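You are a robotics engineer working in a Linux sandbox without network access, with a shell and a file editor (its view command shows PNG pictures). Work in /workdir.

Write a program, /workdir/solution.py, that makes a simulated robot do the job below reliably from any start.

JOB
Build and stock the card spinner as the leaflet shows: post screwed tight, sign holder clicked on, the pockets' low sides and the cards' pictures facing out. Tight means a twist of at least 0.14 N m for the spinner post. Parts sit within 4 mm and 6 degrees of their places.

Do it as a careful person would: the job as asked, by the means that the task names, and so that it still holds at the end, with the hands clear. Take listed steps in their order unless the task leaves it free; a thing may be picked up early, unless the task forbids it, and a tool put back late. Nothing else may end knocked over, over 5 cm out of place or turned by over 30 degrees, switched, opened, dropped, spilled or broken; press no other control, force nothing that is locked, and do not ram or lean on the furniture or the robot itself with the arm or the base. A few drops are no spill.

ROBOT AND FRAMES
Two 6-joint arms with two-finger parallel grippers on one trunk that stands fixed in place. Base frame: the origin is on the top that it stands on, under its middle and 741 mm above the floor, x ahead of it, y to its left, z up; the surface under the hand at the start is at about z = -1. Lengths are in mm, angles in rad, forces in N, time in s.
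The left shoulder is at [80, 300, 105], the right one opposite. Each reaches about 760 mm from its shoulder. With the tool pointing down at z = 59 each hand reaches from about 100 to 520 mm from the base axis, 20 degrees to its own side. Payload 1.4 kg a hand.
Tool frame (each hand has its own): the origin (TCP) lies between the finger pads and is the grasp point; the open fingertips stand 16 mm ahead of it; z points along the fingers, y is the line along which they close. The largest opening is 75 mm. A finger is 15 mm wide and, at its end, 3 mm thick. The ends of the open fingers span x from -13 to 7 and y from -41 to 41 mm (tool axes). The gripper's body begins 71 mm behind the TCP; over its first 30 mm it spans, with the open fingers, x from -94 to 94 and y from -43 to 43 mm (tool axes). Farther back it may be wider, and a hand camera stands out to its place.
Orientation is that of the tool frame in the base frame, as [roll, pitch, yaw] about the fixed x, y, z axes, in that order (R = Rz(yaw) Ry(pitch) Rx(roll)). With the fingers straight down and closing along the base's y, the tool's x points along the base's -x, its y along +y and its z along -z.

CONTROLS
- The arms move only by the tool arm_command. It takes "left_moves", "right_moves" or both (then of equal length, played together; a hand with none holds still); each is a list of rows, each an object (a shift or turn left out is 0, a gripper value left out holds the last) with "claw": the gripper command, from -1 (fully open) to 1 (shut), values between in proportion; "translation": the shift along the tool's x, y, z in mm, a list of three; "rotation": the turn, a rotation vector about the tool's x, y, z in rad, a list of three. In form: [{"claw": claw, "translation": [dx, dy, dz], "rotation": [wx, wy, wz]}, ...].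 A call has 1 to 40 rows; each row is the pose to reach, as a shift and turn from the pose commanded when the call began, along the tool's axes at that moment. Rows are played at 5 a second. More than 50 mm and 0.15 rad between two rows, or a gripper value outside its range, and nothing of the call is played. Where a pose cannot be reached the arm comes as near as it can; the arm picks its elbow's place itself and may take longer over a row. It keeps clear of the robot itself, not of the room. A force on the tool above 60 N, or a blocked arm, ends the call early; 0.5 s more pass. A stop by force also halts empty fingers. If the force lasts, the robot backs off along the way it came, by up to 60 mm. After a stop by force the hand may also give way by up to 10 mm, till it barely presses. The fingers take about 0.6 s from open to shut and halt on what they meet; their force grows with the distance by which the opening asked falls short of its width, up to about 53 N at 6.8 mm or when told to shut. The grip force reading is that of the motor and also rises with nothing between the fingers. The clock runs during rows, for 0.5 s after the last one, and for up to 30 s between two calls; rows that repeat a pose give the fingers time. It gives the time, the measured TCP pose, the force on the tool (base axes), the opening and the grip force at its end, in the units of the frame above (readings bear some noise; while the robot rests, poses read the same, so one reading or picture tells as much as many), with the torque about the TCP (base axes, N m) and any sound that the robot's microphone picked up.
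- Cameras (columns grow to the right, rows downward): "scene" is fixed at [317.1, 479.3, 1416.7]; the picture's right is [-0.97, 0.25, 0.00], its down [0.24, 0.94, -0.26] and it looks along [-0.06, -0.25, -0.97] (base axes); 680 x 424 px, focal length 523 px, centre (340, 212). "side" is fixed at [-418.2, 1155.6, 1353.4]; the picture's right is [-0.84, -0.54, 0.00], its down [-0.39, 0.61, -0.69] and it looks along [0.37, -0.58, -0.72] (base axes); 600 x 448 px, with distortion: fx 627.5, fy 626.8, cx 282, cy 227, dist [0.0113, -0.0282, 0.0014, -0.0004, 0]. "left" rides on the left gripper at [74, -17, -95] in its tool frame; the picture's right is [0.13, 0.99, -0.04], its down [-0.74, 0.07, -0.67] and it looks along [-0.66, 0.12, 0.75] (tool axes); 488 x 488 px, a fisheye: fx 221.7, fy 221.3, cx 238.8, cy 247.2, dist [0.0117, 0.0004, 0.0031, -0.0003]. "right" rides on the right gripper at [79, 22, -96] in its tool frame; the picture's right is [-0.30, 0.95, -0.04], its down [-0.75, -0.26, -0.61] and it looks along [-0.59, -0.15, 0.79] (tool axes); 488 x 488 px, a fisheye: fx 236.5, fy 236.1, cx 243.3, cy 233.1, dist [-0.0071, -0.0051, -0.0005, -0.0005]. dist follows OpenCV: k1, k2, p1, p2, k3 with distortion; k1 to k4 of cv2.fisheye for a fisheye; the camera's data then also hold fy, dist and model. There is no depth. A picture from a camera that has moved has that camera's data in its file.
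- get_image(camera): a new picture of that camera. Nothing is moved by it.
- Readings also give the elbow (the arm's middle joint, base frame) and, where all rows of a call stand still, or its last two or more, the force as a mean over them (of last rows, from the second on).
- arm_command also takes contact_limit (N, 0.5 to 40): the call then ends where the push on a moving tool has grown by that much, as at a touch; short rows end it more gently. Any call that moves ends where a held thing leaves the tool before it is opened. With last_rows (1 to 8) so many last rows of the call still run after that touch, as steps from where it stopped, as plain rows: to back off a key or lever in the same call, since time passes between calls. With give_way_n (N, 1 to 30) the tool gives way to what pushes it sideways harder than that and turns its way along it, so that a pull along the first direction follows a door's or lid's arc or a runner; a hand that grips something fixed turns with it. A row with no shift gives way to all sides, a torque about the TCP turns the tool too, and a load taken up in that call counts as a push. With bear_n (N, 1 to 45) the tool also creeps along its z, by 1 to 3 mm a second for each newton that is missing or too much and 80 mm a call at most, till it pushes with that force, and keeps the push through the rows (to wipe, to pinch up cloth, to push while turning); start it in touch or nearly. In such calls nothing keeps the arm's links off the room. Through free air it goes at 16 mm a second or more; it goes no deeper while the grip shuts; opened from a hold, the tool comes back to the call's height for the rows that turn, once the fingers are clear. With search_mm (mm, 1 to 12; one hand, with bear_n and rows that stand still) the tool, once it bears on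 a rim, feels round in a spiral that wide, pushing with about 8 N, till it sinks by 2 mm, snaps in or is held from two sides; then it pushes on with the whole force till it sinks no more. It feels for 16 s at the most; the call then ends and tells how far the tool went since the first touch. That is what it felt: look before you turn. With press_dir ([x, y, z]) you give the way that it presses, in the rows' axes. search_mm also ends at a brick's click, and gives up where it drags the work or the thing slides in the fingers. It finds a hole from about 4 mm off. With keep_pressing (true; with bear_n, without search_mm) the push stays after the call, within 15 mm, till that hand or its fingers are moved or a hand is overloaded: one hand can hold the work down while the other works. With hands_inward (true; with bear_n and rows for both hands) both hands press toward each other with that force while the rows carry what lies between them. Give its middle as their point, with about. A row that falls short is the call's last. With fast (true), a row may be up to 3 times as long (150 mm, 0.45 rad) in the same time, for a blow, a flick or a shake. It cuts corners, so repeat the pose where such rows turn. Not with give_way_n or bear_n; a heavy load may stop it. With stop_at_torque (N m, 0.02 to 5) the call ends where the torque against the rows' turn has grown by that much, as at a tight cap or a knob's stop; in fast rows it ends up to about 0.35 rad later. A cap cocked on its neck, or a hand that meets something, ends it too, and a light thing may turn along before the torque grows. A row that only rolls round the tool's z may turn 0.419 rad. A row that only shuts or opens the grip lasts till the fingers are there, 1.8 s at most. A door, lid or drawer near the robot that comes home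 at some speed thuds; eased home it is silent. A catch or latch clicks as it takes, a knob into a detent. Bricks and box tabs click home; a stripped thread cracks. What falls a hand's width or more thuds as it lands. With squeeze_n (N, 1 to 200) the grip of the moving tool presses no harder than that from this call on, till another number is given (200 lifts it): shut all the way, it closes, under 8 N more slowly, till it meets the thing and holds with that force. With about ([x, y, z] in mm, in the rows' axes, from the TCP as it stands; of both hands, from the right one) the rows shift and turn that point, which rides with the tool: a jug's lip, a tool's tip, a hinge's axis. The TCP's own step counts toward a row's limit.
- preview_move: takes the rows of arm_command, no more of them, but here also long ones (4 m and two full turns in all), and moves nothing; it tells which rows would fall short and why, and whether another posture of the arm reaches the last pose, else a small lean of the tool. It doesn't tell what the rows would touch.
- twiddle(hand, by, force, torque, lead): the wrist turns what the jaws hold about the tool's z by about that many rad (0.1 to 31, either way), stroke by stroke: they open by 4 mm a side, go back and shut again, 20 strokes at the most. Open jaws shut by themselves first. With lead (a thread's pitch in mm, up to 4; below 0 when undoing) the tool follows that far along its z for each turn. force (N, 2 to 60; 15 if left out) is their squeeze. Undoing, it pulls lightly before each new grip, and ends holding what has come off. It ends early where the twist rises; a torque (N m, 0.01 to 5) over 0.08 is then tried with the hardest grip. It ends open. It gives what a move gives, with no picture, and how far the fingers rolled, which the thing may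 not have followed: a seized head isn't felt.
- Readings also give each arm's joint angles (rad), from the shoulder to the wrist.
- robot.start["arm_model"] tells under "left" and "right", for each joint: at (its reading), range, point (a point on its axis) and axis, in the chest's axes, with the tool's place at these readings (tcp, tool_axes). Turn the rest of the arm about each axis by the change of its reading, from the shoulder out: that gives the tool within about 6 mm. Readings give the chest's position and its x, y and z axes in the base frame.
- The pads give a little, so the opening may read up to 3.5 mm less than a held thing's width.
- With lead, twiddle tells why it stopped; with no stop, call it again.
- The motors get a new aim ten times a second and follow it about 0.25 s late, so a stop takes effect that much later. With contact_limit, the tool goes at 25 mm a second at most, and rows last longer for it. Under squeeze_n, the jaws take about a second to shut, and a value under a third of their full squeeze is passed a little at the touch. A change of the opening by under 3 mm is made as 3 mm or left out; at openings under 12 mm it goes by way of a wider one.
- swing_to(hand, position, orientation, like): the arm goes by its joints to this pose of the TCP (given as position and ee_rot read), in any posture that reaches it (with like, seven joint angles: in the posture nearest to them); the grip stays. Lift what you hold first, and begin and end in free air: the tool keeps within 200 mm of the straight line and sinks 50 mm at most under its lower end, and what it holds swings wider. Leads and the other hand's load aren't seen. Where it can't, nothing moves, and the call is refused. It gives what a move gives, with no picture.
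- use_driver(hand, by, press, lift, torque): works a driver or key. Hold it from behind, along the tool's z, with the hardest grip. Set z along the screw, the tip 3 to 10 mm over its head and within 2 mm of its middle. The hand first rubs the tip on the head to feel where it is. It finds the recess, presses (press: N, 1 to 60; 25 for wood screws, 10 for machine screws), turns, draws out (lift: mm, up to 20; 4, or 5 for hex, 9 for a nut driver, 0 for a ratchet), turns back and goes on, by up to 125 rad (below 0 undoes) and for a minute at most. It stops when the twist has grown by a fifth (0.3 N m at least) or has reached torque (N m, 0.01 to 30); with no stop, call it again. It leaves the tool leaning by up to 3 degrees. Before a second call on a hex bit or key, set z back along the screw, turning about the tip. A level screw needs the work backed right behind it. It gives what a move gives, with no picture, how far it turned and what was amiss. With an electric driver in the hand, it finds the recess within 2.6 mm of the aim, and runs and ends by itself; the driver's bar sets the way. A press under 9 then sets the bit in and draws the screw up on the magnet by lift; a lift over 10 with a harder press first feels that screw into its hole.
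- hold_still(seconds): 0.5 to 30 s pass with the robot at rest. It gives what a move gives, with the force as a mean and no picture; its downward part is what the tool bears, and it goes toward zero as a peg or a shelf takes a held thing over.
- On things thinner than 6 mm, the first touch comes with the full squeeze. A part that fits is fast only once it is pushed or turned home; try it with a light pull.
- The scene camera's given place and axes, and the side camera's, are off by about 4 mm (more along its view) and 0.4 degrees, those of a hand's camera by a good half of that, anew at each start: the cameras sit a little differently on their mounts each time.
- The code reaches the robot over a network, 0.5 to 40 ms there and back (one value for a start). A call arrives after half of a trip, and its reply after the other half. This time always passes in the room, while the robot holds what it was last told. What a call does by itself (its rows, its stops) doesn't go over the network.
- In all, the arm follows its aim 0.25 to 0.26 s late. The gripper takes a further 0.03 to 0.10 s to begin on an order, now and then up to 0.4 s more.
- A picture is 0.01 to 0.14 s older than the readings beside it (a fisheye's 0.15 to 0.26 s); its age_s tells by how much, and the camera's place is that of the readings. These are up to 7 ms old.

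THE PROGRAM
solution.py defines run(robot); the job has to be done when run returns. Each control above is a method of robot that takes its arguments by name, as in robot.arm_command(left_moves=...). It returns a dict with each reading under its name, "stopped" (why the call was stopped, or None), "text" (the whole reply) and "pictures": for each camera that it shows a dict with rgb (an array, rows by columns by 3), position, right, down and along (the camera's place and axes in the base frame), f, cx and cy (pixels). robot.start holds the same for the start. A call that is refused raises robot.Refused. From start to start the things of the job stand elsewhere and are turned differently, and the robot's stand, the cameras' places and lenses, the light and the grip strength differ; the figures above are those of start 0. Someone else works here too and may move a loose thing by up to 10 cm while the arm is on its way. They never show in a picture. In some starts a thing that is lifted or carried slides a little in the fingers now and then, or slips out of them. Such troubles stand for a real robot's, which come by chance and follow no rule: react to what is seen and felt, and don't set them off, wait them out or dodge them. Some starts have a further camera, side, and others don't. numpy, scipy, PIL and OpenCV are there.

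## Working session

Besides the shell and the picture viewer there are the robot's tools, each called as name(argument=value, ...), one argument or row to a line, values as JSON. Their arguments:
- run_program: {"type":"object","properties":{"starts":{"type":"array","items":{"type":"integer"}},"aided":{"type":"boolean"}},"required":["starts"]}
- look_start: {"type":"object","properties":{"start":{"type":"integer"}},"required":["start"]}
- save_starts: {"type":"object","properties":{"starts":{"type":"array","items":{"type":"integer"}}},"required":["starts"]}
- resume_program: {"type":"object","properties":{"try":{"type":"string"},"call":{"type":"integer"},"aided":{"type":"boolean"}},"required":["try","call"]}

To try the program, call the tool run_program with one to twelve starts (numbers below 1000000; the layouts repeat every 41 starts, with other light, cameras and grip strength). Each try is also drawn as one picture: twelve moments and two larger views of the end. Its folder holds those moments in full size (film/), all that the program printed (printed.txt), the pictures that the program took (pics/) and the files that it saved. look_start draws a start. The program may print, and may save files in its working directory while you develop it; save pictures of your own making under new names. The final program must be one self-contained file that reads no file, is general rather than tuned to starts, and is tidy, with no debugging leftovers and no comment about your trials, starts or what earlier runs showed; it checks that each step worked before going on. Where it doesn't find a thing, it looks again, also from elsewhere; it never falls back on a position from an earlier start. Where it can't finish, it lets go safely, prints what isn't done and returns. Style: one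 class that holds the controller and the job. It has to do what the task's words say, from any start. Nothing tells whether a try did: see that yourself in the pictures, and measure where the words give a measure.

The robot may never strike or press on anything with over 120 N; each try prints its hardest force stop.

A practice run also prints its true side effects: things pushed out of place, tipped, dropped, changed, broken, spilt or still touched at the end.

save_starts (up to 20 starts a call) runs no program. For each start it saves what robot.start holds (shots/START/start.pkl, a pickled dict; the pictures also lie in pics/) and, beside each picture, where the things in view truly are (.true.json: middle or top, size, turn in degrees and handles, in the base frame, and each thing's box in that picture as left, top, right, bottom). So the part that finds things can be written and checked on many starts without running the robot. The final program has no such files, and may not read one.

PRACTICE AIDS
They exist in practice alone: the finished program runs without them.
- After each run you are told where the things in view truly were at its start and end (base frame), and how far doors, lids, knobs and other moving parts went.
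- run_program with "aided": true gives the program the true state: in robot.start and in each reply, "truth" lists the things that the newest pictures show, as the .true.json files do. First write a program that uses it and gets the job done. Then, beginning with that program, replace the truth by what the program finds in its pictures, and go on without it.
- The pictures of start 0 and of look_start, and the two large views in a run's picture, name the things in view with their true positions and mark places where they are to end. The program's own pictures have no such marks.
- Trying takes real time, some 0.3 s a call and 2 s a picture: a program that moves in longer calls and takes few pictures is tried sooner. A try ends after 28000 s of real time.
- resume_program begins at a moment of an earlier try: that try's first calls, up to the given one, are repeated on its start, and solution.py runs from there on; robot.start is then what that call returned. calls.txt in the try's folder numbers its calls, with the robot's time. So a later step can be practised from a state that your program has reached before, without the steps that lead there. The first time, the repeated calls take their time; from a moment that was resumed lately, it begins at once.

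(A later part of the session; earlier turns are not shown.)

run_program(
  starts=[241,245,210,232,262,273,274,248],
  aided=true,
)

```text
start 241: the program ran to its end; ended at 2129 s after 1234 calls; force stops 0; side effects: none; picture: runs/043_start241/film.png
truly, at the start (base frame, mm): thrust bearing middle [78.0, 480.0, 5.0], turned -148.0 degrees; spinner turntable middle [104.0, 634.0, 19.0], turned -108.0 degrees; oval sign middle [225.0, 562.0, 31.0], turned 101.0 degrees; card pocket middle [161.0, 150.0, 33.0], turned 103.0 degrees; sleeved greeting middle [183.0, 45.0, 64.0], turned -77.0 degrees; card pocket middle [204.0, 161.0, 33.0], turned 103.0 degrees; sleeved greeting middle [226.0, 56.0, 64.0], turned -77.0 degrees; card pocket middle [247.0, 171.0, 33.0], turned 103.0 degrees; sleeved greeting middle [269.0, 66.0, 64.0], turned -77.0 degrees; card pocket middle [290.0, 181.0, 33.0], turned 103.0 degrees; sleeved greeting middle [312.0, 76.0, 64.0], turned -77.0 degrees; card pocket middle [333.0, 191.0, 33.0], turned 103.0 degrees; sleeved greeting middle [355.0, 87.0, 64.0], turned -77.0 degrees; spinner post middle [175.0, 534.0, 56.0], turned 71.0 degrees; sign holder middle [128.0, 499.0, 14.0], turned 157.0 degrees; card spinner leaflet middle [492.0, 322.0, 124.0], turned -80.0 degrees
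truly, at the end (base frame, mm): thrust bearing middle [241.0, 322.0, 16.0], turned 28.0 degrees; spinner turntable middle [241.0, 322.0, 39.0], turned 72.0 degrees; oval sign middle [241.0, 322.0, 206.0], turned -1.0 degrees; card pocket middle [240.0, 248.0, 60.0], turned 0.0 degrees; sleeved greeting middle [171.0, 300.0, 96.0], turned -71.0 degrees; card pocket middle [197.0, 382.0, 60.0], turned -143.0 degrees; sleeved greeting middle [197.0, 382.0, 96.0], turned -143.0 degrees; card pocket middle [285.0, 382.0, 60.0], turned 144.0 degrees; sleeved greeting middle [286.0, 384.0, 95.0], turned 144.0 degrees; card pocket middle [170.0, 300.0, 60.0], turned -71.0 degrees; sleeved greeting middle [312.0, 299.0, 95.0], turned 72.0 degrees; card pocket middle [311.0, 299.0, 60.0], turned 72.0 degrees; sleeved greeting middle [239.0, 248.0, 95.0], turned 1.0 degrees; spinner post middle [241.0, 322.0, 116.0], turned 55.0 degrees; sign holder middle [241.0, 322.0, 177.0], turned 127.0 degrees; tea towel middle [310.0, -227.0, 13.0], its own corners [[344.0, -351.0, -8.0], [358.0, -203.0, -6.0], [261.0, -145.0, -8.0], [235.0, -318.0, -8.0]], 22% lying open
Looking again: the pocket does not sit right.
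The spinner is built and stocked.

start 245: the program ran to its end; ended at 2025 s after 1164 calls; force stops 0; side effects: none; picture: runs/043_start245/film.png
truly, at the start (base frame, mm): thrust bearing middle [49.0, 505.0, 8.0], turned -131.0 degrees; spinner turntable middle [70.0, 656.0, 21.0], turned 165.0 degrees; oval sign middle [194.0, 572.0, 33.0], turned -59.0 degrees; card pocket middle [146.0, 147.0, 35.0], turned 106.0 degrees; sleeved greeting middle [178.0, 47.0, 66.0], turned -74.0 degrees; card pocket middle [188.0, 158.0, 35.0], turned 106.0 degrees; sleeved greeting middle [219.0, 59.0, 66.0], turned -74.0 degrees; card pocket middle [229.0, 170.0, 35.0], turned -73.0 degrees; sleeved greeting middle [261.0, 71.0, 66.0], turned -74.0 degrees; card pocket middle [270.0, 182.0, 35.0], turned 106.0 degrees; sleeved greeting middle [302.0, 82.0, 66.0], turned -74.0 degrees; card pocket middle [312.0, 194.0, 35.0], turned 106.0 degrees; sleeved greeting middle [344.0, 94.0, 66.0], turned -74.0 degrees; spinner post middle [123.0, 553.0, 57.0], turned 46.0 degrees; sign holder middle [97.0, 524.0, 17.0], turned 11.0 degrees; card spinner leaflet middle [446.0, 366.0, 128.0], turned -82.0 degrees
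truly, at the end (base frame, mm): thrust bearing middle [247.0, 395.0, 19.0], turned 177.0 degrees; spinner turntable middle [247.0, 396.0, 41.0], turned 145.0 degrees; oval sign middle [279.0, 395.0, 41.0], turned -51.0 degrees; card pocket middle [319.0, 375.0, 62.0], turned 73.0 degrees; sleeved greeting middle [177.0, 370.0, 96.0], turned -71.0 degrees; card pocket middle [249.0, 324.0, 62.0], turned 1.0 degrees; sleeved greeting middle [289.0, 457.0, 96.0], turned 146.0 degrees; card pocket middle [288.0, 456.0, 62.0], turned 146.0 degrees; sleeved greeting middle [200.0, 455.0, 96.0], turned -142.0 degrees; card pocket middle [178.0, 372.0, 62.0], turned -71.0 degrees; sleeved greeting middle [325.0, 374.0, 96.0], turned 73.0 degrees; card pocket middle [203.0, 454.0, 62.0], turned -143.0 degrees; sleeved greeting middle [249.0, 323.0, 96.0], turned 1.0 degrees; spinner post middle [247.0, 396.0, 117.0], turned 161.0 degrees; sign holder middle [247.0, 396.0, 176.0], turned -5.0 degrees; tea towel middle [295.0, -210.0, 16.0], its own corners [[330.0, -333.0, -4.0], [343.0, -185.0, -3.0], [245.0, -128.0, -4.0], [221.0, -301.0, -4.0]], 22% lying open
Looking again: the sign is not in its seat.
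Stopping: the sign is lost or has fallen over.
Not done: the sign in its holder.

start 210: the program ran to its end; ended at 2077 s after 1189 calls; force stops 0; side effects: none; picture: runs/043_start210/film.png
truly, at the start (base frame, mm): thrust bearing middle [248.0, 112.0, 14.0], turned -98.0 degrees; spinner turntable middle [368.0, 229.0, 29.0], turned 157.0 degrees; oval sign middle [422.0, 53.0, 42.0], turned 160.0 degrees; card pocket middle [196.0, -231.0, 44.0], turned 79.0 degrees; sleeved greeting middle [171.0, -344.0, 78.0], turned -101.0 degrees; card pocket middle [243.0, -240.0, 44.0], turned 79.0 degrees; sleeved greeting middle [218.0, -353.0, 78.0], turned -101.0 degrees; card pocket middle [289.0, -249.0, 44.0], turned 79.0 degrees; sleeved greeting middle [271.0, -365.0, 78.0], turned -101.0 degrees; card pocket middle [336.0, -258.0, 44.0], turned 79.0 degrees; sleeved greeting middle [311.0, -371.0, 78.0], turned -101.0 degrees; card pocket middle [382.0, -267.0, 44.0], turned 79.0 degrees; sleeved greeting middle [357.0, -379.0, 78.0], turned -101.0 degrees; spinner post middle [347.0, 69.0, 69.0], turned -133.0 degrees; sign holder middle [303.0, 96.0, 24.0], turned -153.0 degrees; tea towel middle [175.0, -643.0, 21.0], its own corners [[153.0, -769.0, 1.0], [229.0, -642.0, 2.0], [166.0, -548.0, 1.0], [69.0, -693.0, 1.0]], 22% lying open
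truly, at the end (base frame, mm): thrust bearing middle [380.0, -96.0, 26.0], turned -54.0 degrees; spinner turntable middle [381.0, -96.0, 51.0], turned 144.0 degrees; oval sign middle [381.0, -96.0, 230.0], turned -149.0 degrees; card pocket middle [456.0, -120.0, 73.0], turned 71.0 degrees; sleeved greeting middle [381.0, -176.0, 112.0], turned 0.0 degrees; card pocket middle [427.0, -31.0, 73.0], turned 145.0 degrees; sleeved greeting middle [305.0, -121.0, 112.0], turned -71.0 degrees; card pocket middle [334.0, -31.0, 73.0], turned -144.0 degrees; sleeved greeting middle [429.0, -31.0, 112.0], turned 145.0 degrees; card pocket middle [305.0, -120.0, 73.0], turned -72.0 degrees; sleeved greeting middle [456.0, -122.0, 112.0], turned 71.0 degrees; card pocket middle [381.0, -175.0, 73.0], turned 0.0 degrees; sleeved greeting middle [334.0, -32.0, 112.0], turned -143.0 degrees; spinner post middle [380.0, -96.0, 134.0], turned -31.0 degrees; sign holder middle [380.0, -96.0, 199.0], turned 175.0 degrees; pocket rack middle [279.0, -304.0, 15.0], turned -101.0 degrees
The spinner is built and stocked.

start 232: the program ran to its end; ended at 2009 s after 1146 calls; force stops 0; side effects: none; picture: runs/043_start232/film.png
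truly, at the start (base frame, mm): thrust bearing middle [213.0, 217.0, 7.0], turned -59.0 degrees; spinner turntable middle [253.0, 356.0, 20.0], turned 66.0 degrees; oval sign middle [362.0, 247.0, 31.0], turned -55.0 degrees; card pocket middle [263.0, -176.0, 33.0], turned 103.0 degrees; sleeved greeting middle [282.0, -274.0, 62.0], turned -77.0 degrees; card pocket middle [302.0, -167.0, 33.0], turned 103.0 degrees; sleeved greeting middle [322.0, -264.0, 62.0], turned -77.0 degrees; card pocket middle [342.0, -157.0, 33.0], turned 103.0 degrees; sleeved greeting middle [362.0, -255.0, 62.0], turned -77.0 degrees; card pocket middle [382.0, -148.0, 33.0], turned 103.0 degrees; sleeved greeting middle [408.0, -244.0, 62.0], turned -77.0 degrees; card pocket middle [422.0, -138.0, 33.0], turned 103.0 degrees; sleeved greeting middle [442.0, -236.0, 62.0], turned -77.0 degrees; spinner post middle [328.0, 233.0, 54.0], turned -33.0 degrees; sign holder middle [274.0, 218.0, 16.0], turned -146.0 degrees; pocket rack middle [353.0, -204.0, 8.0], turned -77.0 degrees
truly, at the end (base frame, mm): thrust bearing middle [379.0, 20.0, 18.0], turned 75.0 degrees; spinner turntable middle [379.0, 20.0, 39.0], turned -139.0 degrees; oval sign middle [380.0, 20.0, 194.0], turned -45.0 degrees; card pocket middle [316.0, -7.0, 58.0], turned -67.0 degrees; sleeved greeting middle [335.0, 71.0, 91.0], turned -139.0 degrees; card pocket middle [414.0, 79.0, 58.0], turned 149.0 degrees; sleeved greeting middle [313.0, -7.0, 91.0], turned -67.0 degrees; card pocket middle [446.0, 5.0, 58.0], turned 77.0 degrees; sleeved greeting middle [448.0, 4.0, 91.0], turned 77.0 degrees; card pocket middle [385.0, -49.0, 58.0], turned 5.0 degrees; sleeved greeting middle [384.0, -50.0,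 91.0], turned 6.0 degrees; card pocket middle [334.0, 72.0, 58.0], turned -139.0 degrees; sleeved greeting middle [416.0, 80.0, 91.0], turned 149.0 degrees; spinner post middle [379.0, 19.0, 111.0], turned 155.0 degrees; sign holder middle [379.0, 19.0, 167.0], turned -146.0 degrees; yellow t-shirt middle [166.0, 640.0, 24.0], its own corners (two of the hem, then the upper outer ends) [[176.0, 691.0, -4.0], [183.0, 626.0, -4.0], [202.0, 560.0, -4.0], [116.0, 697.0, -4.0]], the middle of its top edge [162.0, 584.0, 17.0], 20% lying open
The spinner is built and stocked.

start 262: the program ran to its end; ended at 2012 s after 1166 calls; force stops 0; side effects: none; picture: runs/043_start262/film.png
truly, at the start (base frame, mm): thrust bearing middle [300.0, 458.0, 12.0], turned 159.0 degrees; spinner turntable middle [417.0, 569.0, 26.0], turned -175.0 degrees; oval sign middle [465.0, 403.0, 39.0], turned -80.0 degrees; card pocket middle [266.0, 108.0, 41.0], turned 73.0 degrees; sleeved greeting middle [237.0, 1.0, 73.0], turned -107.0 degrees; card pocket middle [310.0, 95.0, 41.0], turned 73.0 degrees; sleeved greeting middle [281.0, -13.0, 73.0], turned -107.0 degrees; card pocket middle [354.0, 82.0, 41.0], turned 73.0 degrees; sleeved greeting middle [325.0, -26.0, 73.0], turned -107.0 degrees; card pocket middle [397.0, 68.0, 41.0], turned 73.0 degrees; sleeved greeting middle [369.0, -39.0, 73.0], turned -107.0 degrees; card pocket middle [441.0, 55.0, 41.0], turned -107.0 degrees; sleeved greeting middle [412.0, -52.0, 73.0], turned -107.0 degrees; spinner post middle [418.0, 437.0, 65.0], turned 147.0 degrees; sign holder middle [352.0, 443.0, 21.0], turned 1.0 degrees; tea towel middle [221.0, -293.0, 19.0], its own corners [[196.0, -419.0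, -1.0], [275.0, -294.0, 0.0], [215.0, -198.0, -1.0], [114.0, -340.0, -1.0]], 22% lying open
truly, at the end (base frame, mm): thrust bearing middle [426.0, 256.0, 24.0], turned 147.0 degrees; spinner turntable middle [426.0, 257.0, 47.0], turned 47.0 degrees; oval sign middle [426.0, 256.0, 220.0], turned -60.0 degrees; card pocket middle [349.0, 266.0, 69.0], turned -97.0 degrees; sleeved greeting middle [350.0, 267.0, 106.0], turned -97.0 degrees; card pocket middle [394.0, 187.0, 69.0], turned -25.0 degrees; sleeved greeting middle [411.0, 335.0, 106.0], turned -169.0 degrees; card pocket middle [411.0, 332.0, 69.0], turned -169.0 degrees; sleeved greeting middle [493.0, 292.0, 106.0], turned 119.0 degrees; card pocket middle [493.0, 294.0, 69.0], turned 119.0 degrees; sleeved greeting middle [483.0, 202.0, 106.0], turned 47.0 degrees; card pocket middle [482.0, 204.0, 69.0], turned 47.0 degrees; sleeved greeting middle [393.0, 186.0, 106.0], turned -25.0 degrees; spinner post middle [426.0, 256.0, 127.0], turned -152.0 degrees; sign holder middle [426.0, 256.0, 190.0], turned -30.0 degrees; tea towel middle [221.0, -293.0, 19.0], its own corners [[196.0, -419.0, -1.0], [275.0, -294.0, 0.0], [215.0, -198.0, -1.0], [114.0, -340.0, -1.0]], 22% lying open
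The spinner is built and stocked.

start 273: the program ran to its end; ended at 314 s after 183 calls; force stops 0; side effects: none; picture: runs/043_start273/film.png
truly, at the start (base frame, mm): thrust bearing middle [213.0, 217.0, 7.0], turned -59.0 degrees; spinner turntable middle [253.0, 356.0, 20.0], turned 66.0 degrees; oval sign middle [362.0, 247.0, 31.0], turned -55.0 degrees; card pocket middle [263.0, -176.0, 33.0], turned 103.0 degrees; sleeved greeting middle [282.0, -274.0, 62.0], turned -77.0 degrees; card pocket middle [302.0, -167.0, 33.0], turned 103.0 degrees; sleeved greeting middle [322.0, -264.0, 62.0], turned -77.0 degrees; card pocket middle [342.0, -157.0, 33.0], turned 103.0 degrees; sleeved greeting middle [362.0, -255.0, 62.0], turned -77.0 degrees; card pocket middle [382.0, -148.0, 33.0], turned 103.0 degrees; sleeved greeting middle [408.0, -244.0, 62.0], turned -77.0 degrees; card pocket middle [422.0, -138.0, 33.0], turned 103.0 degrees; sleeved greeting middle [442.0, -236.0, 62.0], turned -77.0 degrees; spinner post middle [328.0, 233.0, 54.0], turned -33.0 degrees; sign holder middle [274.0, 218.0, 16.0], turned -146.0 degrees; pocket rack middle [353.0, -204.0, 8.0], turned -77.0 degrees
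truly, at the end (base frame, mm): thrust bearing middle [213.0, 217.0, 7.0], turned -59.0 degrees; spinner turntable middle [253.0, 356.0, 20.0], turned 66.0 degrees; oval sign middle [362.0, 247.0, 31.0], turned -55.0 degrees; card pocket middle [263.0, -176.0, 33.0], turned 103.0 degrees; sleeved greeting middle [282.0, -274.0, 62.0], turned -77.0 degrees; card pocket middle [302.0, -167.0, 33.0], turned 103.0 degrees; sleeved greeting middle [322.0, -264.0, 62.0], turned -77.0 degrees; card pocket middle [342.0, -157.0, 33.0], turned 103.0 degrees; sleeved greeting middle [362.0, -255.0, 62.0], turned -77.0 degrees; card pocket middle [382.0, -148.0, 33.0], turned 103.0 degrees; sleeved greeting middle [408.0, -244.0, 62.0], turned -77.0 degrees; card pocket middle [422.0, -138.0, 33.0], turned 103.0 degrees; sleeved greeting middle [442.0, -236.0, 62.0], turned -77.0 degrees; spinner post middle [328.0, 233.0, 54.0], turned -33.0 degrees; sign holder middle [274.0, 218.0, 16.0], turned -146.0 degrees; turntable board middle [261.0, 325.0, 6.0], turned -76.0 degrees
RuntimeError: the holder was not found

start 274: the program ran to its end; ended at 2012 s after 1162 calls; force stops 0; side effects: none; picture: runs/043_start274/film.png
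truly, at the start (base frame, mm): thrust bearing middle [201.0, 104.0, 7.0], turned -26.0 degrees; spinner turntable middle [265.0, 249.0, 21.0], turned -64.0 degrees; oval sign middle [370.0, 114.0, 33.0], turned 41.0 degrees; card pocket middle [292.0, -272.0, 35.0], turned 102.0 degrees; sleeved greeting middle [312.0, -379.0, 67.0], turned -78.0 degrees; card pocket middle [335.0, -263.0, 35.0], turned 102.0 degrees; sleeved greeting middle [355.0, -370.0, 67.0], turned -78.0 degrees; card pocket middle [379.0, -253.0, 35.0], turned 102.0 degrees; sleeved greeting middle [399.0, -360.0, 67.0], turned -78.0 degrees; card pocket middle [423.0, -243.0, 35.0], turned 103.0 degrees; sleeved greeting middle [443.0, -350.0, 67.0], turned -78.0 degrees; card pocket middle [467.0, -233.0, 35.0], turned -77.0 degrees; sleeved greeting middle [487.0, -341.0, 67.0], turned -78.0 degrees; spinner post middle [317.0, 97.0, 58.0], turned 93.0 degrees; sign holder middle [267.0, 96.0, 16.0], turned 37.0 degrees; turntable board middle [269.0, 214.0, 5.0], turned -84.0 degrees
truly, at the end (base frame, mm): thrust bearing middle [379.0, -43.0, 18.0], turned -48.0 degrees; spinner turntable middle [379.0, -43.0, 41.0], turned 8.0 degrees; oval sign middle [379.0, -44.0, 211.0], turned 45.0 degrees; card pocket middle [311.0, -76.0, 62.0], turned -64.0 degrees; sleeved greeting middle [326.0, 12.0, 99.0], turned -136.0 degrees; card pocket middle [453.0, -56.0, 62.0], turned 80.0 degrees; sleeved greeting middle [312.0, -77.0, 99.0], turned -64.0 degrees; card pocket middle [389.0, -118.0, 62.0], turned 8.0 degrees; sleeved greeting middle [415.0, 25.0, 99.0], turned 152.0 degrees; card pocket middle [414.0, 23.0, 62.0], turned 152.0 degrees; sleeved greeting middle [454.0, -55.0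, 99.0], turned 80.0 degrees; card pocket middle [326.0, 11.0, 62.0], turned -136.0 degrees; sleeved greeting middle [389.0, -118.0, 99.0], turned 8.0 degrees; spinner post middle [379.0, -43.0, 120.0], turned 2.0 degrees; sign holder middle [379.0, -43.0, 182.0], turned 22.0 degrees; yellow t-shirt middle [185.0, 509.0, 22.0], its own corners (two of the hem, then the upper outer ends) [[194.0, 560.0, -5.0], [203.0, 495.0, -6.0], [223.0, 430.0, -6.0], [134.0, 564.0, -6.0]], the middle of its top edge [182.0, 452.0, 15.0], 20% lying open
The spinner is built and stocked.

start 248: the program ran to its end; ended at 2072 s after 1197 calls; force stops 0; side effects: none; picture: runs/043_start248/film.png
truly, at the start (base frame, mm): thrust bearing middle [219.0, 287.0, 7.0], turned 98.0 degrees; spinner turntable middle [300.0, 433.0, 21.0], turned 79.0 degrees; oval sign middle [385.0, 313.0, 34.0], turned 88.0 degrees; card pocket middle [236.0, -52.0, 36.0], turned 91.0 degrees; sleeved greeting middle [235.0, -166.0, 70.0], turned -89.0 degrees; card pocket middle [283.0, -51.0, 36.0], turned 91.0 degrees; sleeved greeting middle [282.0, -166.0, 70.0], turned -89.0 degrees; card pocket middle [330.0, -51.0, 36.0], turned 91.0 degrees; sleeved greeting middle [329.0, -165.0, 70.0], turned -89.0 degrees; card pocket middle [377.0, -50.0, 36.0], turned 91.0 degrees; sleeved greeting middle [376.0, -164.0, 70.0], turned -89.0 degrees; card pocket middle [424.0, -49.0, 36.0], turned 91.0 degrees; sleeved greeting middle [423.0, -164.0, 70.0], turned -89.0 degrees; spinner post middle [350.0, 285.0, 61.0], turned 111.0 degrees; sign holder middle [271.0, 309.0, 17.0], turned -148.0 degrees; turntable board middle [300.0, 396.0, 5.0], turned -89.0 degrees
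truly, at the end (base frame, mm): thrust bearing middle [404.0, 125.0, 19.0], turned 128.0 degrees; spinner turntable middle [405.0, 126.0, 43.0], turned 32.0 degrees; oval sign middle [404.0, 125.0, 221.0], turned 165.0 degrees; card pocket middle [410.0, 205.0, 65.0], turned 176.0 degrees; sleeved greeting middle [412.0, 207.0, 103.0], turned 176.0 degrees; card pocket middle [332.0, 156.0, 65.0], turned -112.0 degrees; sleeved greeting middle [484.0, 144.0, 103.0], turned 104.0 degrees; card pocket middle [482.0, 145.0, 65.0], turned 104.0 degrees; sleeved greeting middle [446.0, 59.0, 103.0], turned 33.0 degrees; card pocket middle [447.0, 58.0, 65.0], turned 32.0 degrees; sleeved greeting middle [353.0, 65.0, 103.0], turned -40.0 degrees; card pocket middle [354.0, 65.0, 65.0], turned -40.0 degrees; sleeved greeting middle [332.0, 155.0, 103.0], turned -112.0 degrees; spinner post middle [404.0, 125.0, 126.0], turned -92.0 degrees; sign holder middle [404.0, 125.0, 191.0], turned 142.0 degrees; tea towel middle [297.0, -459.0, 14.0], its own corners [[301.0, -587.0, -7.0], [350.0, -447.0, -5.0], [269.0, -367.0, -7.0], [203.0, -529.0, -7.0]], 22% lying open
Looking again: the bearing is not between the fingers.
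The spinner is built and stocked.
```

```bash
cd /workdir; dev/tt 043_start245 "MOVE|MISHAP" 150 | tail -4; awk '/MOVE sign/{f=1} f' runs/043_start245/trace.txt | grep -v "anchor\|^stack" | sed 's/share \[\([0-9. ]*\)\] /share.. /' | cut -c1-150 | head -90
```

```text
MOVE card left 0.29 to pocket pitch 24 0. 0. 76. swivel 0 call 946 t 1633.7
MOVE holder left 0.25 to post pitch 24 0. 0. 18. swivel 0 call 1002 t 1735.8
MOVE sign left 2.23 to holder pitch -8 0. 0. 43. swivel -48 call 1055 t 1818.1
MISHAP the sign is not in its seat call 1100
MOVE sign left 2.23 to holder pitch -8 [ 0.  0. 43.] swivel -48 call 1055 t 1818.1
route left 1 [ 1.28  0.3   0.05  1.3  -0.1  -0.8 ]
  1056 l follow<travel 14 [191.3 569.7  93.9] lag [ 2.  -2.5  2.3] F [ 0 -4 -1] Tz -0.05 gap 17.2 0.1 t 1821.6
fit 163 sign [1058] share.. 95 d [ 0.2  0.2  0.  -0.   0.  -0.1] err [-4.6 -0.2 -0.6] yaw -0 tilt 0.0/0
   settle [-2.1  1.9 -3.1] [0.  1.2 0.4] bias [-2.1  1.9 -3.1]
  1061 l glide<take_hold 6 [189.3 573.1  58. ] lag [ 2.1 -1.3  3.2] F [0 0 1] Tz 0.04 gap 17.2 0.0 t 1827.0
   settle [-0.2  0.1 -0.3] bias [-2.1  1.9 -3.1]
  1063 l move_fingers<take_hold 4 [188.9 572.9  52.4] lag [ 1.6 -1.5  1.6] F [0 1 2] Tz 0.01 gap 3.1 32.2 t 1830.0
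  1064 l glide<lift 6 [188.5 572.6  72.6] lag [ 1.6 -2.  -1.7] F [ 1  0 -1] Tz 0.03 gap 3.1 32.2 t 1831.8
route left 2 [ 0.82 -0.8   0.44  1.31 -0.36  0.49]
  1065 l follow<travel 28 [182.  378.5 213.9] lag [ 2.2 -1.3  0.9] F [-1  0 -2] Tz 0.08 gap 3.1 31.7 t 1838.3
   settle [-1.1  2.3 -1.7] [0.1 0.  0.2] bias [-1.1  2.3 -1.7]
  1068 l glide<swivel 24 [201.2 382.9 216.8] lag [-20.6 -10.8  -8.3] F [-4 -3  0] Tz 0.08 gap 3.8 8.0 t 1846.3
  1069 l glide<swivel 9 [215.6 390.2 250.1] lag [-0.8 -1.3 -0.8] F [-2  0 -3] Tz -0.03 gap 3.1 29.8 t 1848.6
route left 1 [ 0.59 -0.57  0.23  1.23 -0.22  0.29]
  1070 l follow<travel 2 [237.5 392.3 248.7] lag [ 0.3 -3.  -0.9] F [-1  2 -1] Tz -0.04 gap 3.1 29.3 t 1849.5
route right 1 [ 1.05  0.35 -0.77  0.8   0.53  0.11]
  1071 r follow<travel 16 [233.2 158.9 365.3] lag [ 0.6 -2.1 -0.9] F [-2 -4 -5] Tz 0.02 gap 75.0 0.1 t 1853.8
fit 164 sign [1073, 1075] share.. 166 d [ 0.3 -0.7  0.3 -0.   0.1 -0.1] err [-12.4  -2.8  -6. ] yaw -0 tilt 0.4/48
fit 165 sign [1073, 1075] share.. 156 d [-0.7 -1.3  0.7  0.  -0.3 -0.1] err [-11.1  -3.1  -0.7] yaw -0 tilt 0.4/48
   settle [-1.8  3.  -1.9] [ 0.1 -0.7  1.3] [ 0.1 -0.1  0.7] bias [-1.8  2.5 -1. ]
fit 166 sign [1080, 1082] share.. 159 d [ 0.3 -0.1  0.   0.1 -0.3 -0.1] err [-10.5  -3.3  -1.2] yaw -0 tilt 0.1/48
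fit 167 sign [1080, 1082] share.. 164 d [-0.9  0.3 -1.1  0.  -0.6 -0. ] err [-12.1  -3.4  -4.6] yaw -0 tilt 15.6/48
  1083 l glide<enter 2 [235.5 395.4 241.3] lag [ 1.2 -2.  -0. ] F [ 0  0 -1] Tz -0.01 gap 3.1 30.0 t 1874.0
  1084 l glide<enter 2 [236.1 396.2 240.5] lag [ 1.9 -1.4  2.1] F [0 0 1] Tz 0.01 gap 3.1 29.5 t 1874.9
  1085 l glide<enter 2 [236.  395.5 236.4] lag [ 1.9 -1.4  1. ] F [0 1 1] Tz 0.0 gap 3.1 29.6 t 1875.8
  1086 l glide<enter 2 [235.2 395.1 234.2] lag [ 1.1 -1.7  1.8] F [0 0 0] Tz -0.05 gap 3.1 29.4 t 1876.7
  1087 l glide<enter 2 [234.8 395.2 231.3] lag [ 0.6 -2.2  1.9] F [0 0 1] Tz -0.03 gap 3.1 29.6 t 1877.6
  1088 l glide<enter 2 [234.9 395.2 227.7] lag [ 0.7 -2.3  1.3] F [0 2 2] Tz -0.07 gap 3.1 29.8 t 1878.5
  1089 l glide<enter 2 [234.8 395.1 224.6] lag [ 0.4 -1.8  1.2] F [1 0 1] Tz 0.01 gap 3.1 28.8 t 1879.5
PECK sign [np.float64(0.0), np.float64(-0.7)] [-0.1 -1.1  5.5] aim 5.37 mouth 14.37
  1090 l glide<slide_home 4 [234.7 395.2 223. ] lag [ 0.5 -2.3  6.5] F [-1  0  4] Tz 0.0 gap 3.1 29.6 t 1880.8
  1091 l glide<slide_home 2 [234.8 395.2 221.7] lag [ 0.6 -2.3  5.7] F [0 0 7] Tz 0.02 gap 3.1 30.1 t 1881.7
  1092 l glide<slide_home 2 [234.8 395.6 220.6] lag [ 0.8 -2.2  4.6] F [-1  0  6] Tz -0.03 gap 3.1 29.8 t 1882.6
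HOME [-0.8 -0.6  1.6] 4.92
  1093 l let_go<carry_out 2 [234.9 395.2 223. ] lag [ 0.8 -2.6  7. ] F [-2  1  4] Tz -0.07 gap 3.1 29.2 t 1883.6
  1094 l let_go<carry_out 1 [234.7 395.2 223.4] lag [ 0.2 -1.   2.7] F [ 0 -1  3] Tz -0.03 gap 3.1 29.1 t 1884.4
  1095 l move_fingers<let_go 4 [235.  394.7 222.6] lag [ 0.4 -1.5  1.9] F [0 1 1] Tz 0.01 gap 17.2 0.1 t 1886.0
  1096 l glide<let_go 7 [235.1 396.2 266.5] lag [ 1.7 -0.6  0.3] F [ 0 -1 -1] Tz 0.04 gap 17.2 0.0 t 1887.9
fit 168 sign [1098, 1100] share.. 171 d [-1.2  0.5  1.  -0.3 -0.4  0. ] err [-37.3   2.8 165.3] yaw 66 tilt 0.5/93
fit 169 sign [1098, 1100] share.. 173 d [-0.1 -1.1 -6.2  0.1  0.2 -1.1] err [-38.7   1.  168.1] yaw 65 tilt 0.2/93
DONE sign 0.17 171 0.16 [-1.2  0.5  1.  -0.3 -0.4  0. ] err [-37.6   1.3 164.3] yaw 66 tilt 0.0/93 set()
MISHAP the sign is not in its seat call 1100
STATE mishap1100 1100
  1101 l move_fingers<recover 4 [235.2 396.6 266.8] lag [ 2.1 -0.7  0.6] F [1 0 0] Tz 0.0 gap 31.2 0.2 t 1896.9
  1102 r move_fingers<recover 4 [232.8 158.9 366.6] lag [ 0.6 -2.3  0.5] F [-1 -1 -1] Tz -0.01 gap 75.0 0.1 t 1898.2
route left 1 [ 0.9  -0.55 -0.05  1.4   0.    0.  ]
  1103 l follow<travel 7 [171.7 443.4 311.5] lag [ 2.6 -2.9  1.4] F [ 0 -1  0] Tz -0.03 gap 31.2 0.1 t 1900.2
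route right 1 [ 0.   -0.55 -0.05  1.4   0.    0.  ]
  1104 r follow<travel 16 [ 240.3 -296.5  298.6] lag [1.3 1.4 0.3] F [ 0  0 -2] Tz 0.11 gap 75.0 0.0 t 1903.9
route left 1 [ 0.09 -0.75  0.35  1.38  0.5  -0.46]
  1105 l follow<travel 5 [189.4 373.7 236.2] lag [ 2.4 -1.9  1.3] F [ 0  3 -1] Tz -0.07 gap 74.8 0.0 t 1905.9
route left 2 [ 1.13 -0.49  0.24  1.45 -0.07 -0.17]
  1108 l follow<travel 10 [143.5 438.3 213.3] lag [ 2.2 -1.8  0.6] F [-2 -1 -3] Tz -0.05 gap 74.8 0.0 t 1910.4
route left 1 [ 1.26 -0.69  0.26  1.46 -0.5  -0.09]
  1111 l follow<travel 6 [174.5 393.2 252.5] lag [3.2 0.1 0.7] F [ 1 -1  0] Tz 0.04 gap 74.8 0.0 t 1913.6
route left 1 [ 0.9  -0.55 -0.05  1.4   0.    0.  ]
  1114 l follow<travel 7 [170.5 444.  312.1] lag [ 2.  -2.8  2.1] F [ 0 -1  1] Tz -0.01 gap 74.8 0.0 t 1916.5
route right 1 [ 1.19  0.73 -0.84  0.63  0.51 -1.14]
  1117 r follow<travel 22 [265.2 287.8 230.9] lag [ 3.6 -2.9  2.5] F [0 1 1] Tz -0.04 gap 75.0 0.0 t 1923.0
route right 1 [ 0.   -0.55 -0.05  1.4   0.    0.  ]
  1120 r follow<travel 22 [ 240.3 -297.2  299.2] lag [1.3 0.6 0.9] F [1 0 1] Tz -0.02 gap 75.0 0.1 t 1929.0
seek turntable None 0.17
TRACE turntable [0.43]
FOUND turntable 0.43 2334 [ 1.  -0.6 -0.8  0.  -0.   0. ] err [-4.6 -0.3 -0.5] yaw 1 tilt 0.0/0
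route left 1 [ 1.3  -0.65  0.43  1.23 -0.41  0.49]
  1123 l follow<travel 5 [150.6 455.4 202.5] lag [ 1.8 -1.3  0.6] F [2 1 1] Tz 0.02 gap 74.8 0.0 t 1960.0
route left 3 [-0.06 -0.34  0.22  1.31  0.2   1.15]
  1126 l follow<travel 24 [294.3 360.1 225.2] lag [ 0.7 -1.8  2. ] F [0 0 1] Tz 0.03 gap 74.8 0.0 t 1967.2
route left 1 [-0.29 -0.58  0.27  1.47  0.49 -1.04]
  1129 l follow<travel 17 [230.7 295.8 230.1] lag [ 2.5 -2.   2.4] F [1 1 0] Tz -0.05 gap 74.8 0.0 t 1972.6
route left 1 [ 0.9  -0.55 -0.05  1.4   0.    0.  ]
  1132 l follow<travel 7 [169.3 444.5 310.2] lag [ 0.2 -1.7  0.2] F [ 1 -2 -2] Tz 0.04 gap 74.8 0.0 t 1975.6
route right 1 [ 1.21  0.44 -0.07  0.03  0.01  0.35]
  1135 r follow<travel 20 [263.  240.9 156.6] lag [-0.8 -1.6  0.9] F [ 0 -1  0] Tz 0.01 gap 75.0 0.0 t 1981.6
route right 1 [ 0.   -0.55 -0.05  1.4   0.    0.  ]
  1138 r follow<travel 20 [ 240.3 -296.4  298.9] lag [1.3 1.4 0.7] F [1 1 1] Tz -0.02 gap 75.0 0.0 t 1987.2
seek sign None 0.17
TRACE sign [0.18]
FOUND sign 0.17 377 [-7.3 -4.  -5.8  1.9  0.7 -4.7] err [-44.6  -3.7 158.5] yaw 61 tilt 2.0/93
route left 1 [ 0.31 -0.5   0.17  1.5  -0.63  0.82]
  1141 l follow<travel 15 [237.9 284.4 250.3] lag [2.6 0.1 1.8] F [0 0 0] Tz -0.01 gap 74.8 0.2 t 1992.6
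route left 1 [-0.68 -0.73  0.54  1.32  0.33 -1.64]
  1144 l follow<travel 16 [208.4 197.2 185.3] lag [ 1.  -1.   0.9] F [1 0 1] Tz 0.0 gap 74.8 0.1 t 1997.8
route left 1 [-0.06 -0.24  0.1   1.39 -0.03 -1.8 ]
  1147 l follow<travel 8 [330.  238.6 228. ] lag [ 1.3 -0.5 -0.2] F [-1  0 -2] Tz -0.01 gap 74.8 0.0 t 2001.2
route left 2 [ 0.9  -0.55 -0.05  1.4   0.    0.  ]
  1150 l follow<travel 14 [170.1 444.3 309.7] lag [ 1.  -1.9 -0.3] F [ 1 -2 -2] Tz 0.08 gap 74.8 0.1 t 2005.9
route right 1 [ 0.74 -0.19  0.1   1.44 -0.56  1.91]
  1153 r follow<travel 13 [ 297.2 -166.3  211.8] lag [-0.7 -0.5  1.8] F [1 0 0] Tz 0.03 gap 75.0 0.1 t 2010.4
```

```bash
cd /workdir && sed -n '/def viewpoints/,/def mark_bounds/p' src/o_plan.py; sed -n '/def level/,$p' src/o_plan.py
```

```text
    def viewpoints(self, hand, points, distance, bodies, avoid=(), height=0.8):
        """Postures from which a hand's camera sees points, the best first: near the distance and
        the height (an angle), and from other directions than the eyes to avoid."""
        target, mount, options = np.mean(points, 0), self.arms[hand].mount, []
        lows, highs = (0.8, -np.pi, 0.2, -0.6, -0.2, -0.9), (2.4, np.pi, 1.45, 0.6, 0.25, 0.9)
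        for far, yaw, rise, pan, tilt, roll in self.rng.uniform(lows, highs, (2500, 6)):
            look = hand_pose(target, yaw, np.pi / 2 - rise) @ shift(z=-far * distance)
            tool = look @ turn(2, roll) @ turn(0, 0.6 * pan) @ turn(1, 0.22 + tilt) @ shift(*-mount[:3, 3])
            joints = self.motors(hand, tool)
            if joint_room(joints) > 0.02:
                apart = min([1.1] + [norm(unit(eye - target) + look[:3, 2]) for eye in avoid])
                options.append((abs(np.log(far)) + 0.5 * abs(rise - height) - apart, joints, look[:3, 3]))
        other = self.arms[OTHER[hand]]
        bodies = bodies + arm_bodies(OTHER[hand], other.aim + other.error.joints, other.gap, other.error.root)
        clear = ((cost + 2 * hidden(points, eye, bodies).mean(), joints)
                 for cost, joints, eye in sorted(options, key=FIRST) if self.clearance(hand, joints, OPEN) > 30)
        return [joints for _, joints in sorted(itertools.islice(clear, 80), key=FIRST)]

    def aim_camera(self, hand, points, distance, bodies=(), avoid=(), height=0.8):
        """Moves a hand's camera to see points; tells whether it could."""
        postures = self.viewpoints(hand, points, distance, list(bodies), avoid, height)
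        return any(self.travel(hand, joints, OPEN) for joints in postures[:3])

    def views_around(self, hand, place, count, distance=230):
        views = []
        for _ in range(count):
            if self.aim_camera(hand, place[None], distance, avoid=[view.pose[:3, 3] for view in views]):
                views.append(self.look(hand))
        return views

    def nearer_hand(self, place):
        return min(HANDS, key=lambda hand: norm(place - ARM_ROOT[hand]))

    def seek(self, kind, views, bodies, centre, extent, growth=0.0):
        """The fit of the likeliest thing of a kind around a place, if the views show one."""
        best, best_score, turning = None, 0.17, 0.08 * (len(kind.yaws) * len(kind.attitudes) > 1)
        for pose, response in likely_poses(views, kind, bodies, centre, extent):
            for attitude in kind.attitudes if 0.75 * np.sqrt(response) > best_score else ():
                leaning = 0.07 * (lean(attitude) > DEG)
                found = fit(views, kind.shape, pose @ attitude, [3, 3, 5, leaning, leaning, turning, growth], bodies, pose)
                score = found.share * np.sqrt(response) * (1 - leaning)
                if score > best_score and found.share > 0.3:
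                    best, best_score = found, score
        plog('seek', kind.name, best and (best.pose[:3, 3], round(heading(best.pose) / DEG), round(lean(best.pose) / DEG), round(float(best.share), 2)), best_score)  #D
        return best

    def discover(self, name, views, beside=None, growth=0.0):
        """Adds the thing of a kind that the views show, beside another thing or else anywhere;
        takes further views if they show none."""
        areas = [(beside.pose[:3, 3], (200, 200))] if beside else []
        for attempt in range(3):
            for area in areas + [(np.r_[TOP_MIDDLE, self.floor + 4], TOP_EXTENT)]:
                if found := self.seek(self.kinds[name], views, self.bodies(), *area, growth):
                    self.resize(found.growth)
                    return self.add(name, righted(found.pose))
            for hand in HANDS:
                for posture in OVERLOOKS[attempt::3]:
                    self.follow(hand, [REST, (0.7 * posture + 0.3 * REST) * MIRROR[hand]])
                    views.append(self.look(hand))
                self.follow(hand, [REST])
        raise RuntimeError(f"the {name} was not found")

    def add(self, name, pose, on=None):
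        self.things.append(SimpleNamespace(kind=self.kinds[name], pose=pose, on=on, home=False))
        return self.things[-1]

    def resize(self, growth):
        if abs(growth) > 1e-4:
            self.size *= 1 + growth
            self.kinds = kit(self.size)
            for thing in self.things:
                thing.kind = self.kinds[thing.kind.name]

    def relocate(self, thing, pose):
        """Gives a thing a new pose; what sits on it goes along."""
        for other in self.things:
            if other.on is thing:
                self.relocate(other, pose @ inverse(thing.pose) @ other.pose)
        thing.pose = pose

    def measure(self, thing, views, spread, poses=None, pivot=None):
        """The best fit of a thing in the nearest views, starting from its pose or from several."""
        views = sorted(views, key=lambda view: norm(view.pose[:3, 3] - thing.pose[:3, 3]))[:14]
        found = [fit(views, thing.kind.shape, pose, spread, self.bodies(thing), pivot)
                 for pose in poses or [thing.pose]]
        dev_fit(self, thing, views, spread, found, pivot)  #D
        return max(found, key=lambda each: each.share)

    def ground(self, thing, views):
        """Measures a loose, upright thing afresh as standing on the top or the board, if it nearly does."""
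        drops = thing.pose[2, 3] - np.array([self.floor, self.board.pose[2, 3]])
        poses = [shift(z=-drop) @ thing.pose for drop in drops if abs(drop) < 5]
        if poses and lean(thing.pose) < DEG:
            thing.pose = self.measure(thing, views, [1.5, 1.5, 0, 0, 0, 0, 0], poses).pose
        return thing

    def mark_bounds(self, cloud):
    def level(self, views):
        """Rights the frame that the arms are calibrated in, till most things stand upright in it,
        and measures them afresh. Gives that turn."""
        for thing in self.things:
            thing.pose = self.measure(thing, views, [3, 3, 3, 0.02, 0.02, 0.02, 0]).pose
        up = unit(np.median([thing.pose[:3, 2] for thing in self.things], 0))
        righting = nudged(self.foot.pose, np.r_[0, 0, 0, np.cross(up, UP)]) @ inverse(self.foot.pose)
        plog('LEVEL', *[thing.pose[:2, 2] / DEG for thing in self.things])  #D
        for arm in self.arms.values():
            arm.error.root = righting @ arm.error.root
        for view in views:
            self.situate(view)
        for thing in self.things:
            thing.pose = righted(righting @ thing.pose)
            thing.pose = self.measure(thing, views, [1.5, 1.5, 1.5, 0, 0, 0.01, 0]).pose
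        return righting

    def survey(self):
        """Calibrates the arms and finds all the parts, first from afar and then from near by."""
        views = self.overlook()
        cloud = self.calibrate(views)
        self.turntable = self.discover("turntable", views, growth=0.04)
        self.foot = self.discover("foot", views)
        self.floor = self.foot.pose[2, 3]
        self.rack = self.discover("full rack", views)
        if (inverse(self.rack.pose) @ self.foot.pose)[1, 3] < 0:    # its cards stand away from the foot
            self.rack.pose = self.rack.pose @ turn(2, np.pi)
        self.post = self.discover("post", views)
        self.mark_bounds(cloud)
        sights = [self.post.pose[:3, 3], self.foot.pose[:3, 3], apply(self.rack.pose, [0, CARD_ROW / 2, 0])]
        self.floor += 70    # till the low parts are known too
        for hand in HANDS:
            for place in sights:
                far = norm(place - ARM_ROOT[hand])
                count = 3 if hand == self.nearer_hand(place) else 2 if far < 650 else 1
                views += self.views_around(hand, place + 40 * UP, count)
            self.park(hand)
        cloud = self.calibrate(views)
        self.resize(self.measure(self.turntable, views, [3, 3, 3, 0.01, 0.01, 0.02, 0.01]).growth)
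        cloud = apply(self.level(views), cloud)
        self.floor = self.foot.pose[2, 3]
        self.board = SimpleNamespace(kind=SimpleNamespace(name="board"), on=None,
                                     pose=shift(*self.turntable.pose[:2, 3], self.post.pose[2, 3]))
        self.holder, self.bearing, self.sign = (self.ground(self.discover(name, views, self.post), views)
                                                for name in ("holder", "bearing", "sign"))
        self.take_stock(views)
        self.mark_bounds(cloud)

    def take_stock(self, views):
        """Measures each pocket and card in the rack, and which way it faces."""
        self.rack.kind = self.kinds["rack"]
        self.pockets, self.cards = (
            [self.add(name, self.rack.pose @ shift(*self.size * np.array([x, y, RACK])), self.rack)
             for x in RACK_PLACES] for name, y in (("pocket", 0), ("card", CARD_ROW)))
        for card in self.cards * 2:
            stand = upright(card.pose[:3, 3], heading(self.rack.pose))
            leans = [stand @ turn(1, angle * DEG) for angle in (-4, 0, 4)]
            card.pose = self.measure(card, views, [1, 1, 0.3, 0, 0.02, 0.01, 0], leans).pose
        for pocket in self.pockets:
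            ways = [pocket.pose, pocket.pose @ turn(2, np.pi)]
            pocket.pose = self.measure(pocket, views, [0.7, 0.7, 0.3, 0, 0, 0.01, 0], ways).pose
        for card in self.cards:
            self.find_picture(card, views)

    def find_picture(self, card, views):
        """Turns a card's pose so that it faces the way that its printed side does."""
        across, up = np.meshgrid(np.linspace(-24, 24, 33), np.linspace(CARD - 31, CARD - 5, 19))
        patch, votes = apply(card.pose, self.size * np.dstack([0 * up, across, up])), 0.0
        for view in views:
            way = view.pose[:3, 3] - patch.mean((0, 1))
            facing = unit(way) @ card.pose[:3, 0]
            seen, darkness = print_seen(view, patch, self.bodies(card))
            weight = seen ** 2 * max(0, abs(facing) - 0.15) * (250 / max(norm(way), 200)) ** 4
            votes += weight * np.sign(facing) * np.log(np.clip(darkness / 0.018, 0.4, 4))
        plog('picture', votes)  #D
        card.pose = card.pose @ turn(2, np.pi * (votes < 0))

    def trace(self, thing, views, centre, extent):
        """The fit of a thing, with all that it is joined to, where it was or else around a place."""
        shape, bodies = self.as_one(thing)
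        kind = SimpleNamespace(**{**vars(thing.kind), "shape": shape})
        if thing is self.turntable and thing.on:
            kind.attitudes = [turn(2, angle * DEG) for angle in range(0, 360, 18)]
        leaning = 0.04 * (thing is not self.foot and not thing.on)
        spread = np.array([4, 4, 4, leaning, leaning, 0.08 * (len(kind.yaws) * len(kind.attitudes) > 1), 0])
        found = [fit(views, shape, thing.pose, spread, bodies)]
        for each in [kind] + [self.kinds["fallen post"]] * (thing is self.post):
            found += filter(None, [self.seek(each, views, bodies, centre, extent)])
        plog('TRACE', kind.name, np.array([each.share for each in found]))  #D
        best = max(found, key=lambda each: each.share + 0.04 * (each is found[0]))
        return fit(views, shape, best.pose, spread / 2, bodies)

    def find_again(self, root):
        """Looks at a thing on the top from several sides; if it is not there, seeks it all over the top."""
        mark = self.turntable if self.turntable.on is root else max(self.stack(root), key=lambda part: bool(part.kind.colour))
        floor, views = self.floor, []
        height = floor + 4 + mark.pose[2, 3] - root.pose[2, 3]
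        for middle, extent in ((mark.pose[:2, 3], (130, 130)), (TOP_MIDDLE, TOP_EXTENT)):
            self.floor += 70    # it may stand anywhere
            for hand in HANDS:
                place = np.r_[middle, height] + [0, np.sign(ARM_ROOT[hand][1]) * (extent[1] - extent[0]) / 2, 40]
                if not self.arms[hand].held:
                    views += self.views_around(hand, place, 3 if hand == self.nearer_hand(place) else 1, 190 + extent[0] / 2)
                    self.park(hand)
                views.append(self.look(hand))
            self.floor = floor
            found = self.trace(mark, views, np.r_[middle, height], extent)
            plog('FOUND', mark.kind.name, found.share, found.count, (difference(found.pose, mark.pose) * [1, 1, 1, 57, 57, 57]).round(1), dev_err(mark.kind, found.pose, [t for v in views for t in v.truth or []]))  #D
            if found.share > 0.3:
                self.relocate(root, righted(found.pose @ inverse(mark.pose) @ root.pose))
                if root is self.bearing:
                    self.ground(root, views)
                return
        raise RuntimeError(f"the {root.kind.name} is lost or has fallen over")
```

```bash
cd /workdir && sed -n '60,160p' src/n_ctrl.py; grep -n "^PAD\|PAD =" src/*.py; sed -n '/^def swivelled/,/^$/p' src/a_geom.py; grep "fit 16[4-7]" runs/043_start245/trace.txt | cut -c1-260; sed -n '1068,1070p' runs/043_start245/calls.txt | cut -c1-300
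```

```text
        """The joint angles with the play and sag that the motors do not see."""
        arm = self.arms[hand]
        return np.r_[arm.swing, arm.joints[1:]] + self.sag(hand, arm.joints)

    def tool(self, hand):
        """Where the tool truly is."""
        return true_pose(hand, self.bent(hand), self.arms[hand].error)

    def motors(self, hand, tool):
        """The motor angles at which the tool truly has a pose."""
        error = self.arms[hand].error
        joints = solve(hand, inverse(error.root) @ tool)
        return joints - error.joints - self.sag(hand, joints)

    def play(self, hand, aims, gap=None, press=None, **options):
        """Commands a series of motor angles; tells whether the arm followed to the end.

        The soft joints are aimed so far beyond them that they bear what is held, or press down."""
        arm, steps = self.arms[hand], []
        press = -arm.load if press is None else press
        sent, force = arm.sent, arm.press
        for aim in aims + aims[-1:] * int(abs(press - force) / 3 + 1 - len(aims)):
            force += np.clip(press - force, -3, 3)
            beyond = np.clip(aim + force * give(hand, aim), JOINT_LOW, JOINT_HIGH)
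            way = difference(forward(hand, beyond), sent)
            count = int(max(norm(way[:3]) / 49, norm(way[3:]) / 0.147)) + 1
            for _ in range(count):
                sent = nudged(sent, way / count)
                steps.append((aim, sent, force))
        claw = {} if gap is None else {"claw": float(1 - 2 * gap / OPEN)}
        for first in range(0, len(steps), 40):
            vectors = [to_vector(inverse(arm.sent) @ step[1]).tolist() for step in steps[first:first + 40]]
            rows = [{"translation": vector[:3], "rotation": vector[3:], **claw} for vector in vectors]
            self.note(self.robot.arm_command(**{hand + "_moves": rows}, **options))
            arm.aim, arm.sent, arm.press = steps[first + len(rows) - 1]
            dev_call(self, hand, len(rows))  #D
            if self.reply["stopped"] or "out of reach" in self.reply["text"]:
                self.aim_afresh(hand)
                return False
        return True

    def aim_afresh(self, hand):
        """Makes the present pose the commanded one, from which later rows count."""
        arm = self.arms[hand]
        arm.aim = np.clip(arm.joints, JOINT_LOW, JOINT_HIGH)
        arm.sent, arm.press = forward(hand, arm.aim), 0.0
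        angles = Rotation.from_matrix(arm.sent[:3, :3]).as_euler("xyz")
        self.note(self.robot.swing_to(hand=hand, position=arm.sent[:3, 3].tolist(),
                                      orientation=angles.tolist()))
        dev_call(self, hand, 0)  #D

    def follow(self, hand, postures, pace=1.0, **options):
        """Moves by the joints through postures, easing in and out."""
        aims, start = [], self.arms[hand].aim
        for goal in postures:
            poses = [forward(hand, joints) for joints in np.linspace(start, goal, 9)]
            steps = np.array([difference(*pair) for pair in zip(poses, poses[1:])])
            rows = 8 * max(norm(steps[:, :3]).max() / 45, norm(steps[:, 3:]).max() / 0.135) / pace
            aims += [start + (goal - start) * part for part in eased(rows)]
            start = goal
        return self.play(hand, aims, **options)

    def glide(self, hand, tools, speed=50.0, **options):
        """Moves the tool along straight lines through poses."""
        arm, aims = self.arms[hand], []
        start = forward(hand, arm.aim)
        for tool in tools:
            joints = self.motors(hand, shift(*arm.bias) @ tool)
            if joint_room(joints) < -0.1:
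                raise RuntimeError("a pose is out of reach")
            way = difference(forward(hand, joints), start)
            rows = max(5 * norm(way[:3]) / speed, norm(way[3:]) / 0.1)
            aims += [solve(hand, nudged(start, way * part)) for part in eased(rows)]
            start = nudged(start, way)
        return self.play(hand, aims, **options)

    def settle(self, hand, tool, point, tolerance=0.5, stroke=4.0):
        """Brings a point of the tool's frame to its place. Each try comes from above, so that the
        joints' friction leaves the same miss, and the next one allows for it."""
        arm = self.arms[hand]
        for attempt in range(7):
            miss = apply(tool, point) - apply(self.tool(hand), point)
            if attempt: DEV.miss.append(miss.round(1))  #D
            if attempt:
                if norm(miss * [1, 1, 0.4]) < tolerance:
                    break
                arm.bias = np.clip(arm.bias + miss * (1.0 if attempt == 1 else 0.7), -8, 8)
            self.glide(hand, [shift(z=stroke) @ tool, tool], 30)
        plog('   settle', *DEV.miss, 'bias', self.arms[hand].bias.round(1)); DEV.miss = []  #D

    def move_fingers(self, hand, gap, squeeze=200):
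        self.play(hand, [self.arms[hand].aim] * 4, gap, press=0, squeeze_n=squeeze)

    # ------------------------------------------------------------------------ looking

    def look(self, hand):
        """A view through a hand's camera, once the arm has come to rest."""
        before = self.tool(hand)  #D
        self.note(self.robot.hold_still(seconds=0.5))
        DEV.log.append(('look', hand, self.arms[hand].aim.copy(), self.arms[hand].joints.copy(), {k: v for k, v in self.reply.items() if k not in ('pictures', 'truth')}, difference(self.tool(hand), before)))  #D
        picture = self.robot.get_image(camera=hand)["pictures"][hand]
src/a_geom.py:120:PAD = 8.0    # how far the middle of the pads lies ahead of the tool's origin
def swivelled(tool, angle):
    """A tool pose turned about the line between its pads."""
    return tool @ shift(z=PAD) @ turn(1, angle) @ shift(z=-PAD)

fit 164 sign [1073, 1075] share [0.15] 166 d [ 0.3 -0.7  0.3 -0.   0.1 -0.1] err [-12.4  -2.8  -6. ] yaw -0 tilt 0.4/48
fit 165 sign [1073, 1075] share [0.22 0.23 0.24 0.24 0.24 0.19 0.2  0.15 0.22 0.24 0.22 0.2  0.21 0.2  0.2  0.14 0.2  0.23 0.22 0.21 0.19 0.19 0.17 0.18 0.18 0.21 0.2  0.22 0.22 0.23] 156 d [-0.7 -1.3  0.7  0.  -0.3 -0.1] err [-11.1  -3.1  -0.7] yaw -0 tilt 0.
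fit 166 sign [1080, 1082] share [0.25] 159 d [ 0.3 -0.1  0.   0.1 -0.3 -0.1] err [-10.5  -3.3  -1.2] yaw -0 tilt 0.1/48
fit 167 sign [1080, 1082] share [0.2  0.23 0.24 0.27 0.26 0.2  0.23 0.25 0.26 0.28 0.23 0.22 0.26 0.25 0.28 0.22 0.25 0.25 0.21 0.21 0.19 0.19 0.23 0.23 0.22 0.25 0.22 0.23 0.21 0.22] 164 d [-0.9  0.3 -1.1  0.  -0.6 -0. ] err [-12.1  -3.4  -4.6] yaw -0 tilt 15
1068 1846.3 s arm_command
1069 1848.6 s arm_command
1070 1849.5 s arm_command
```

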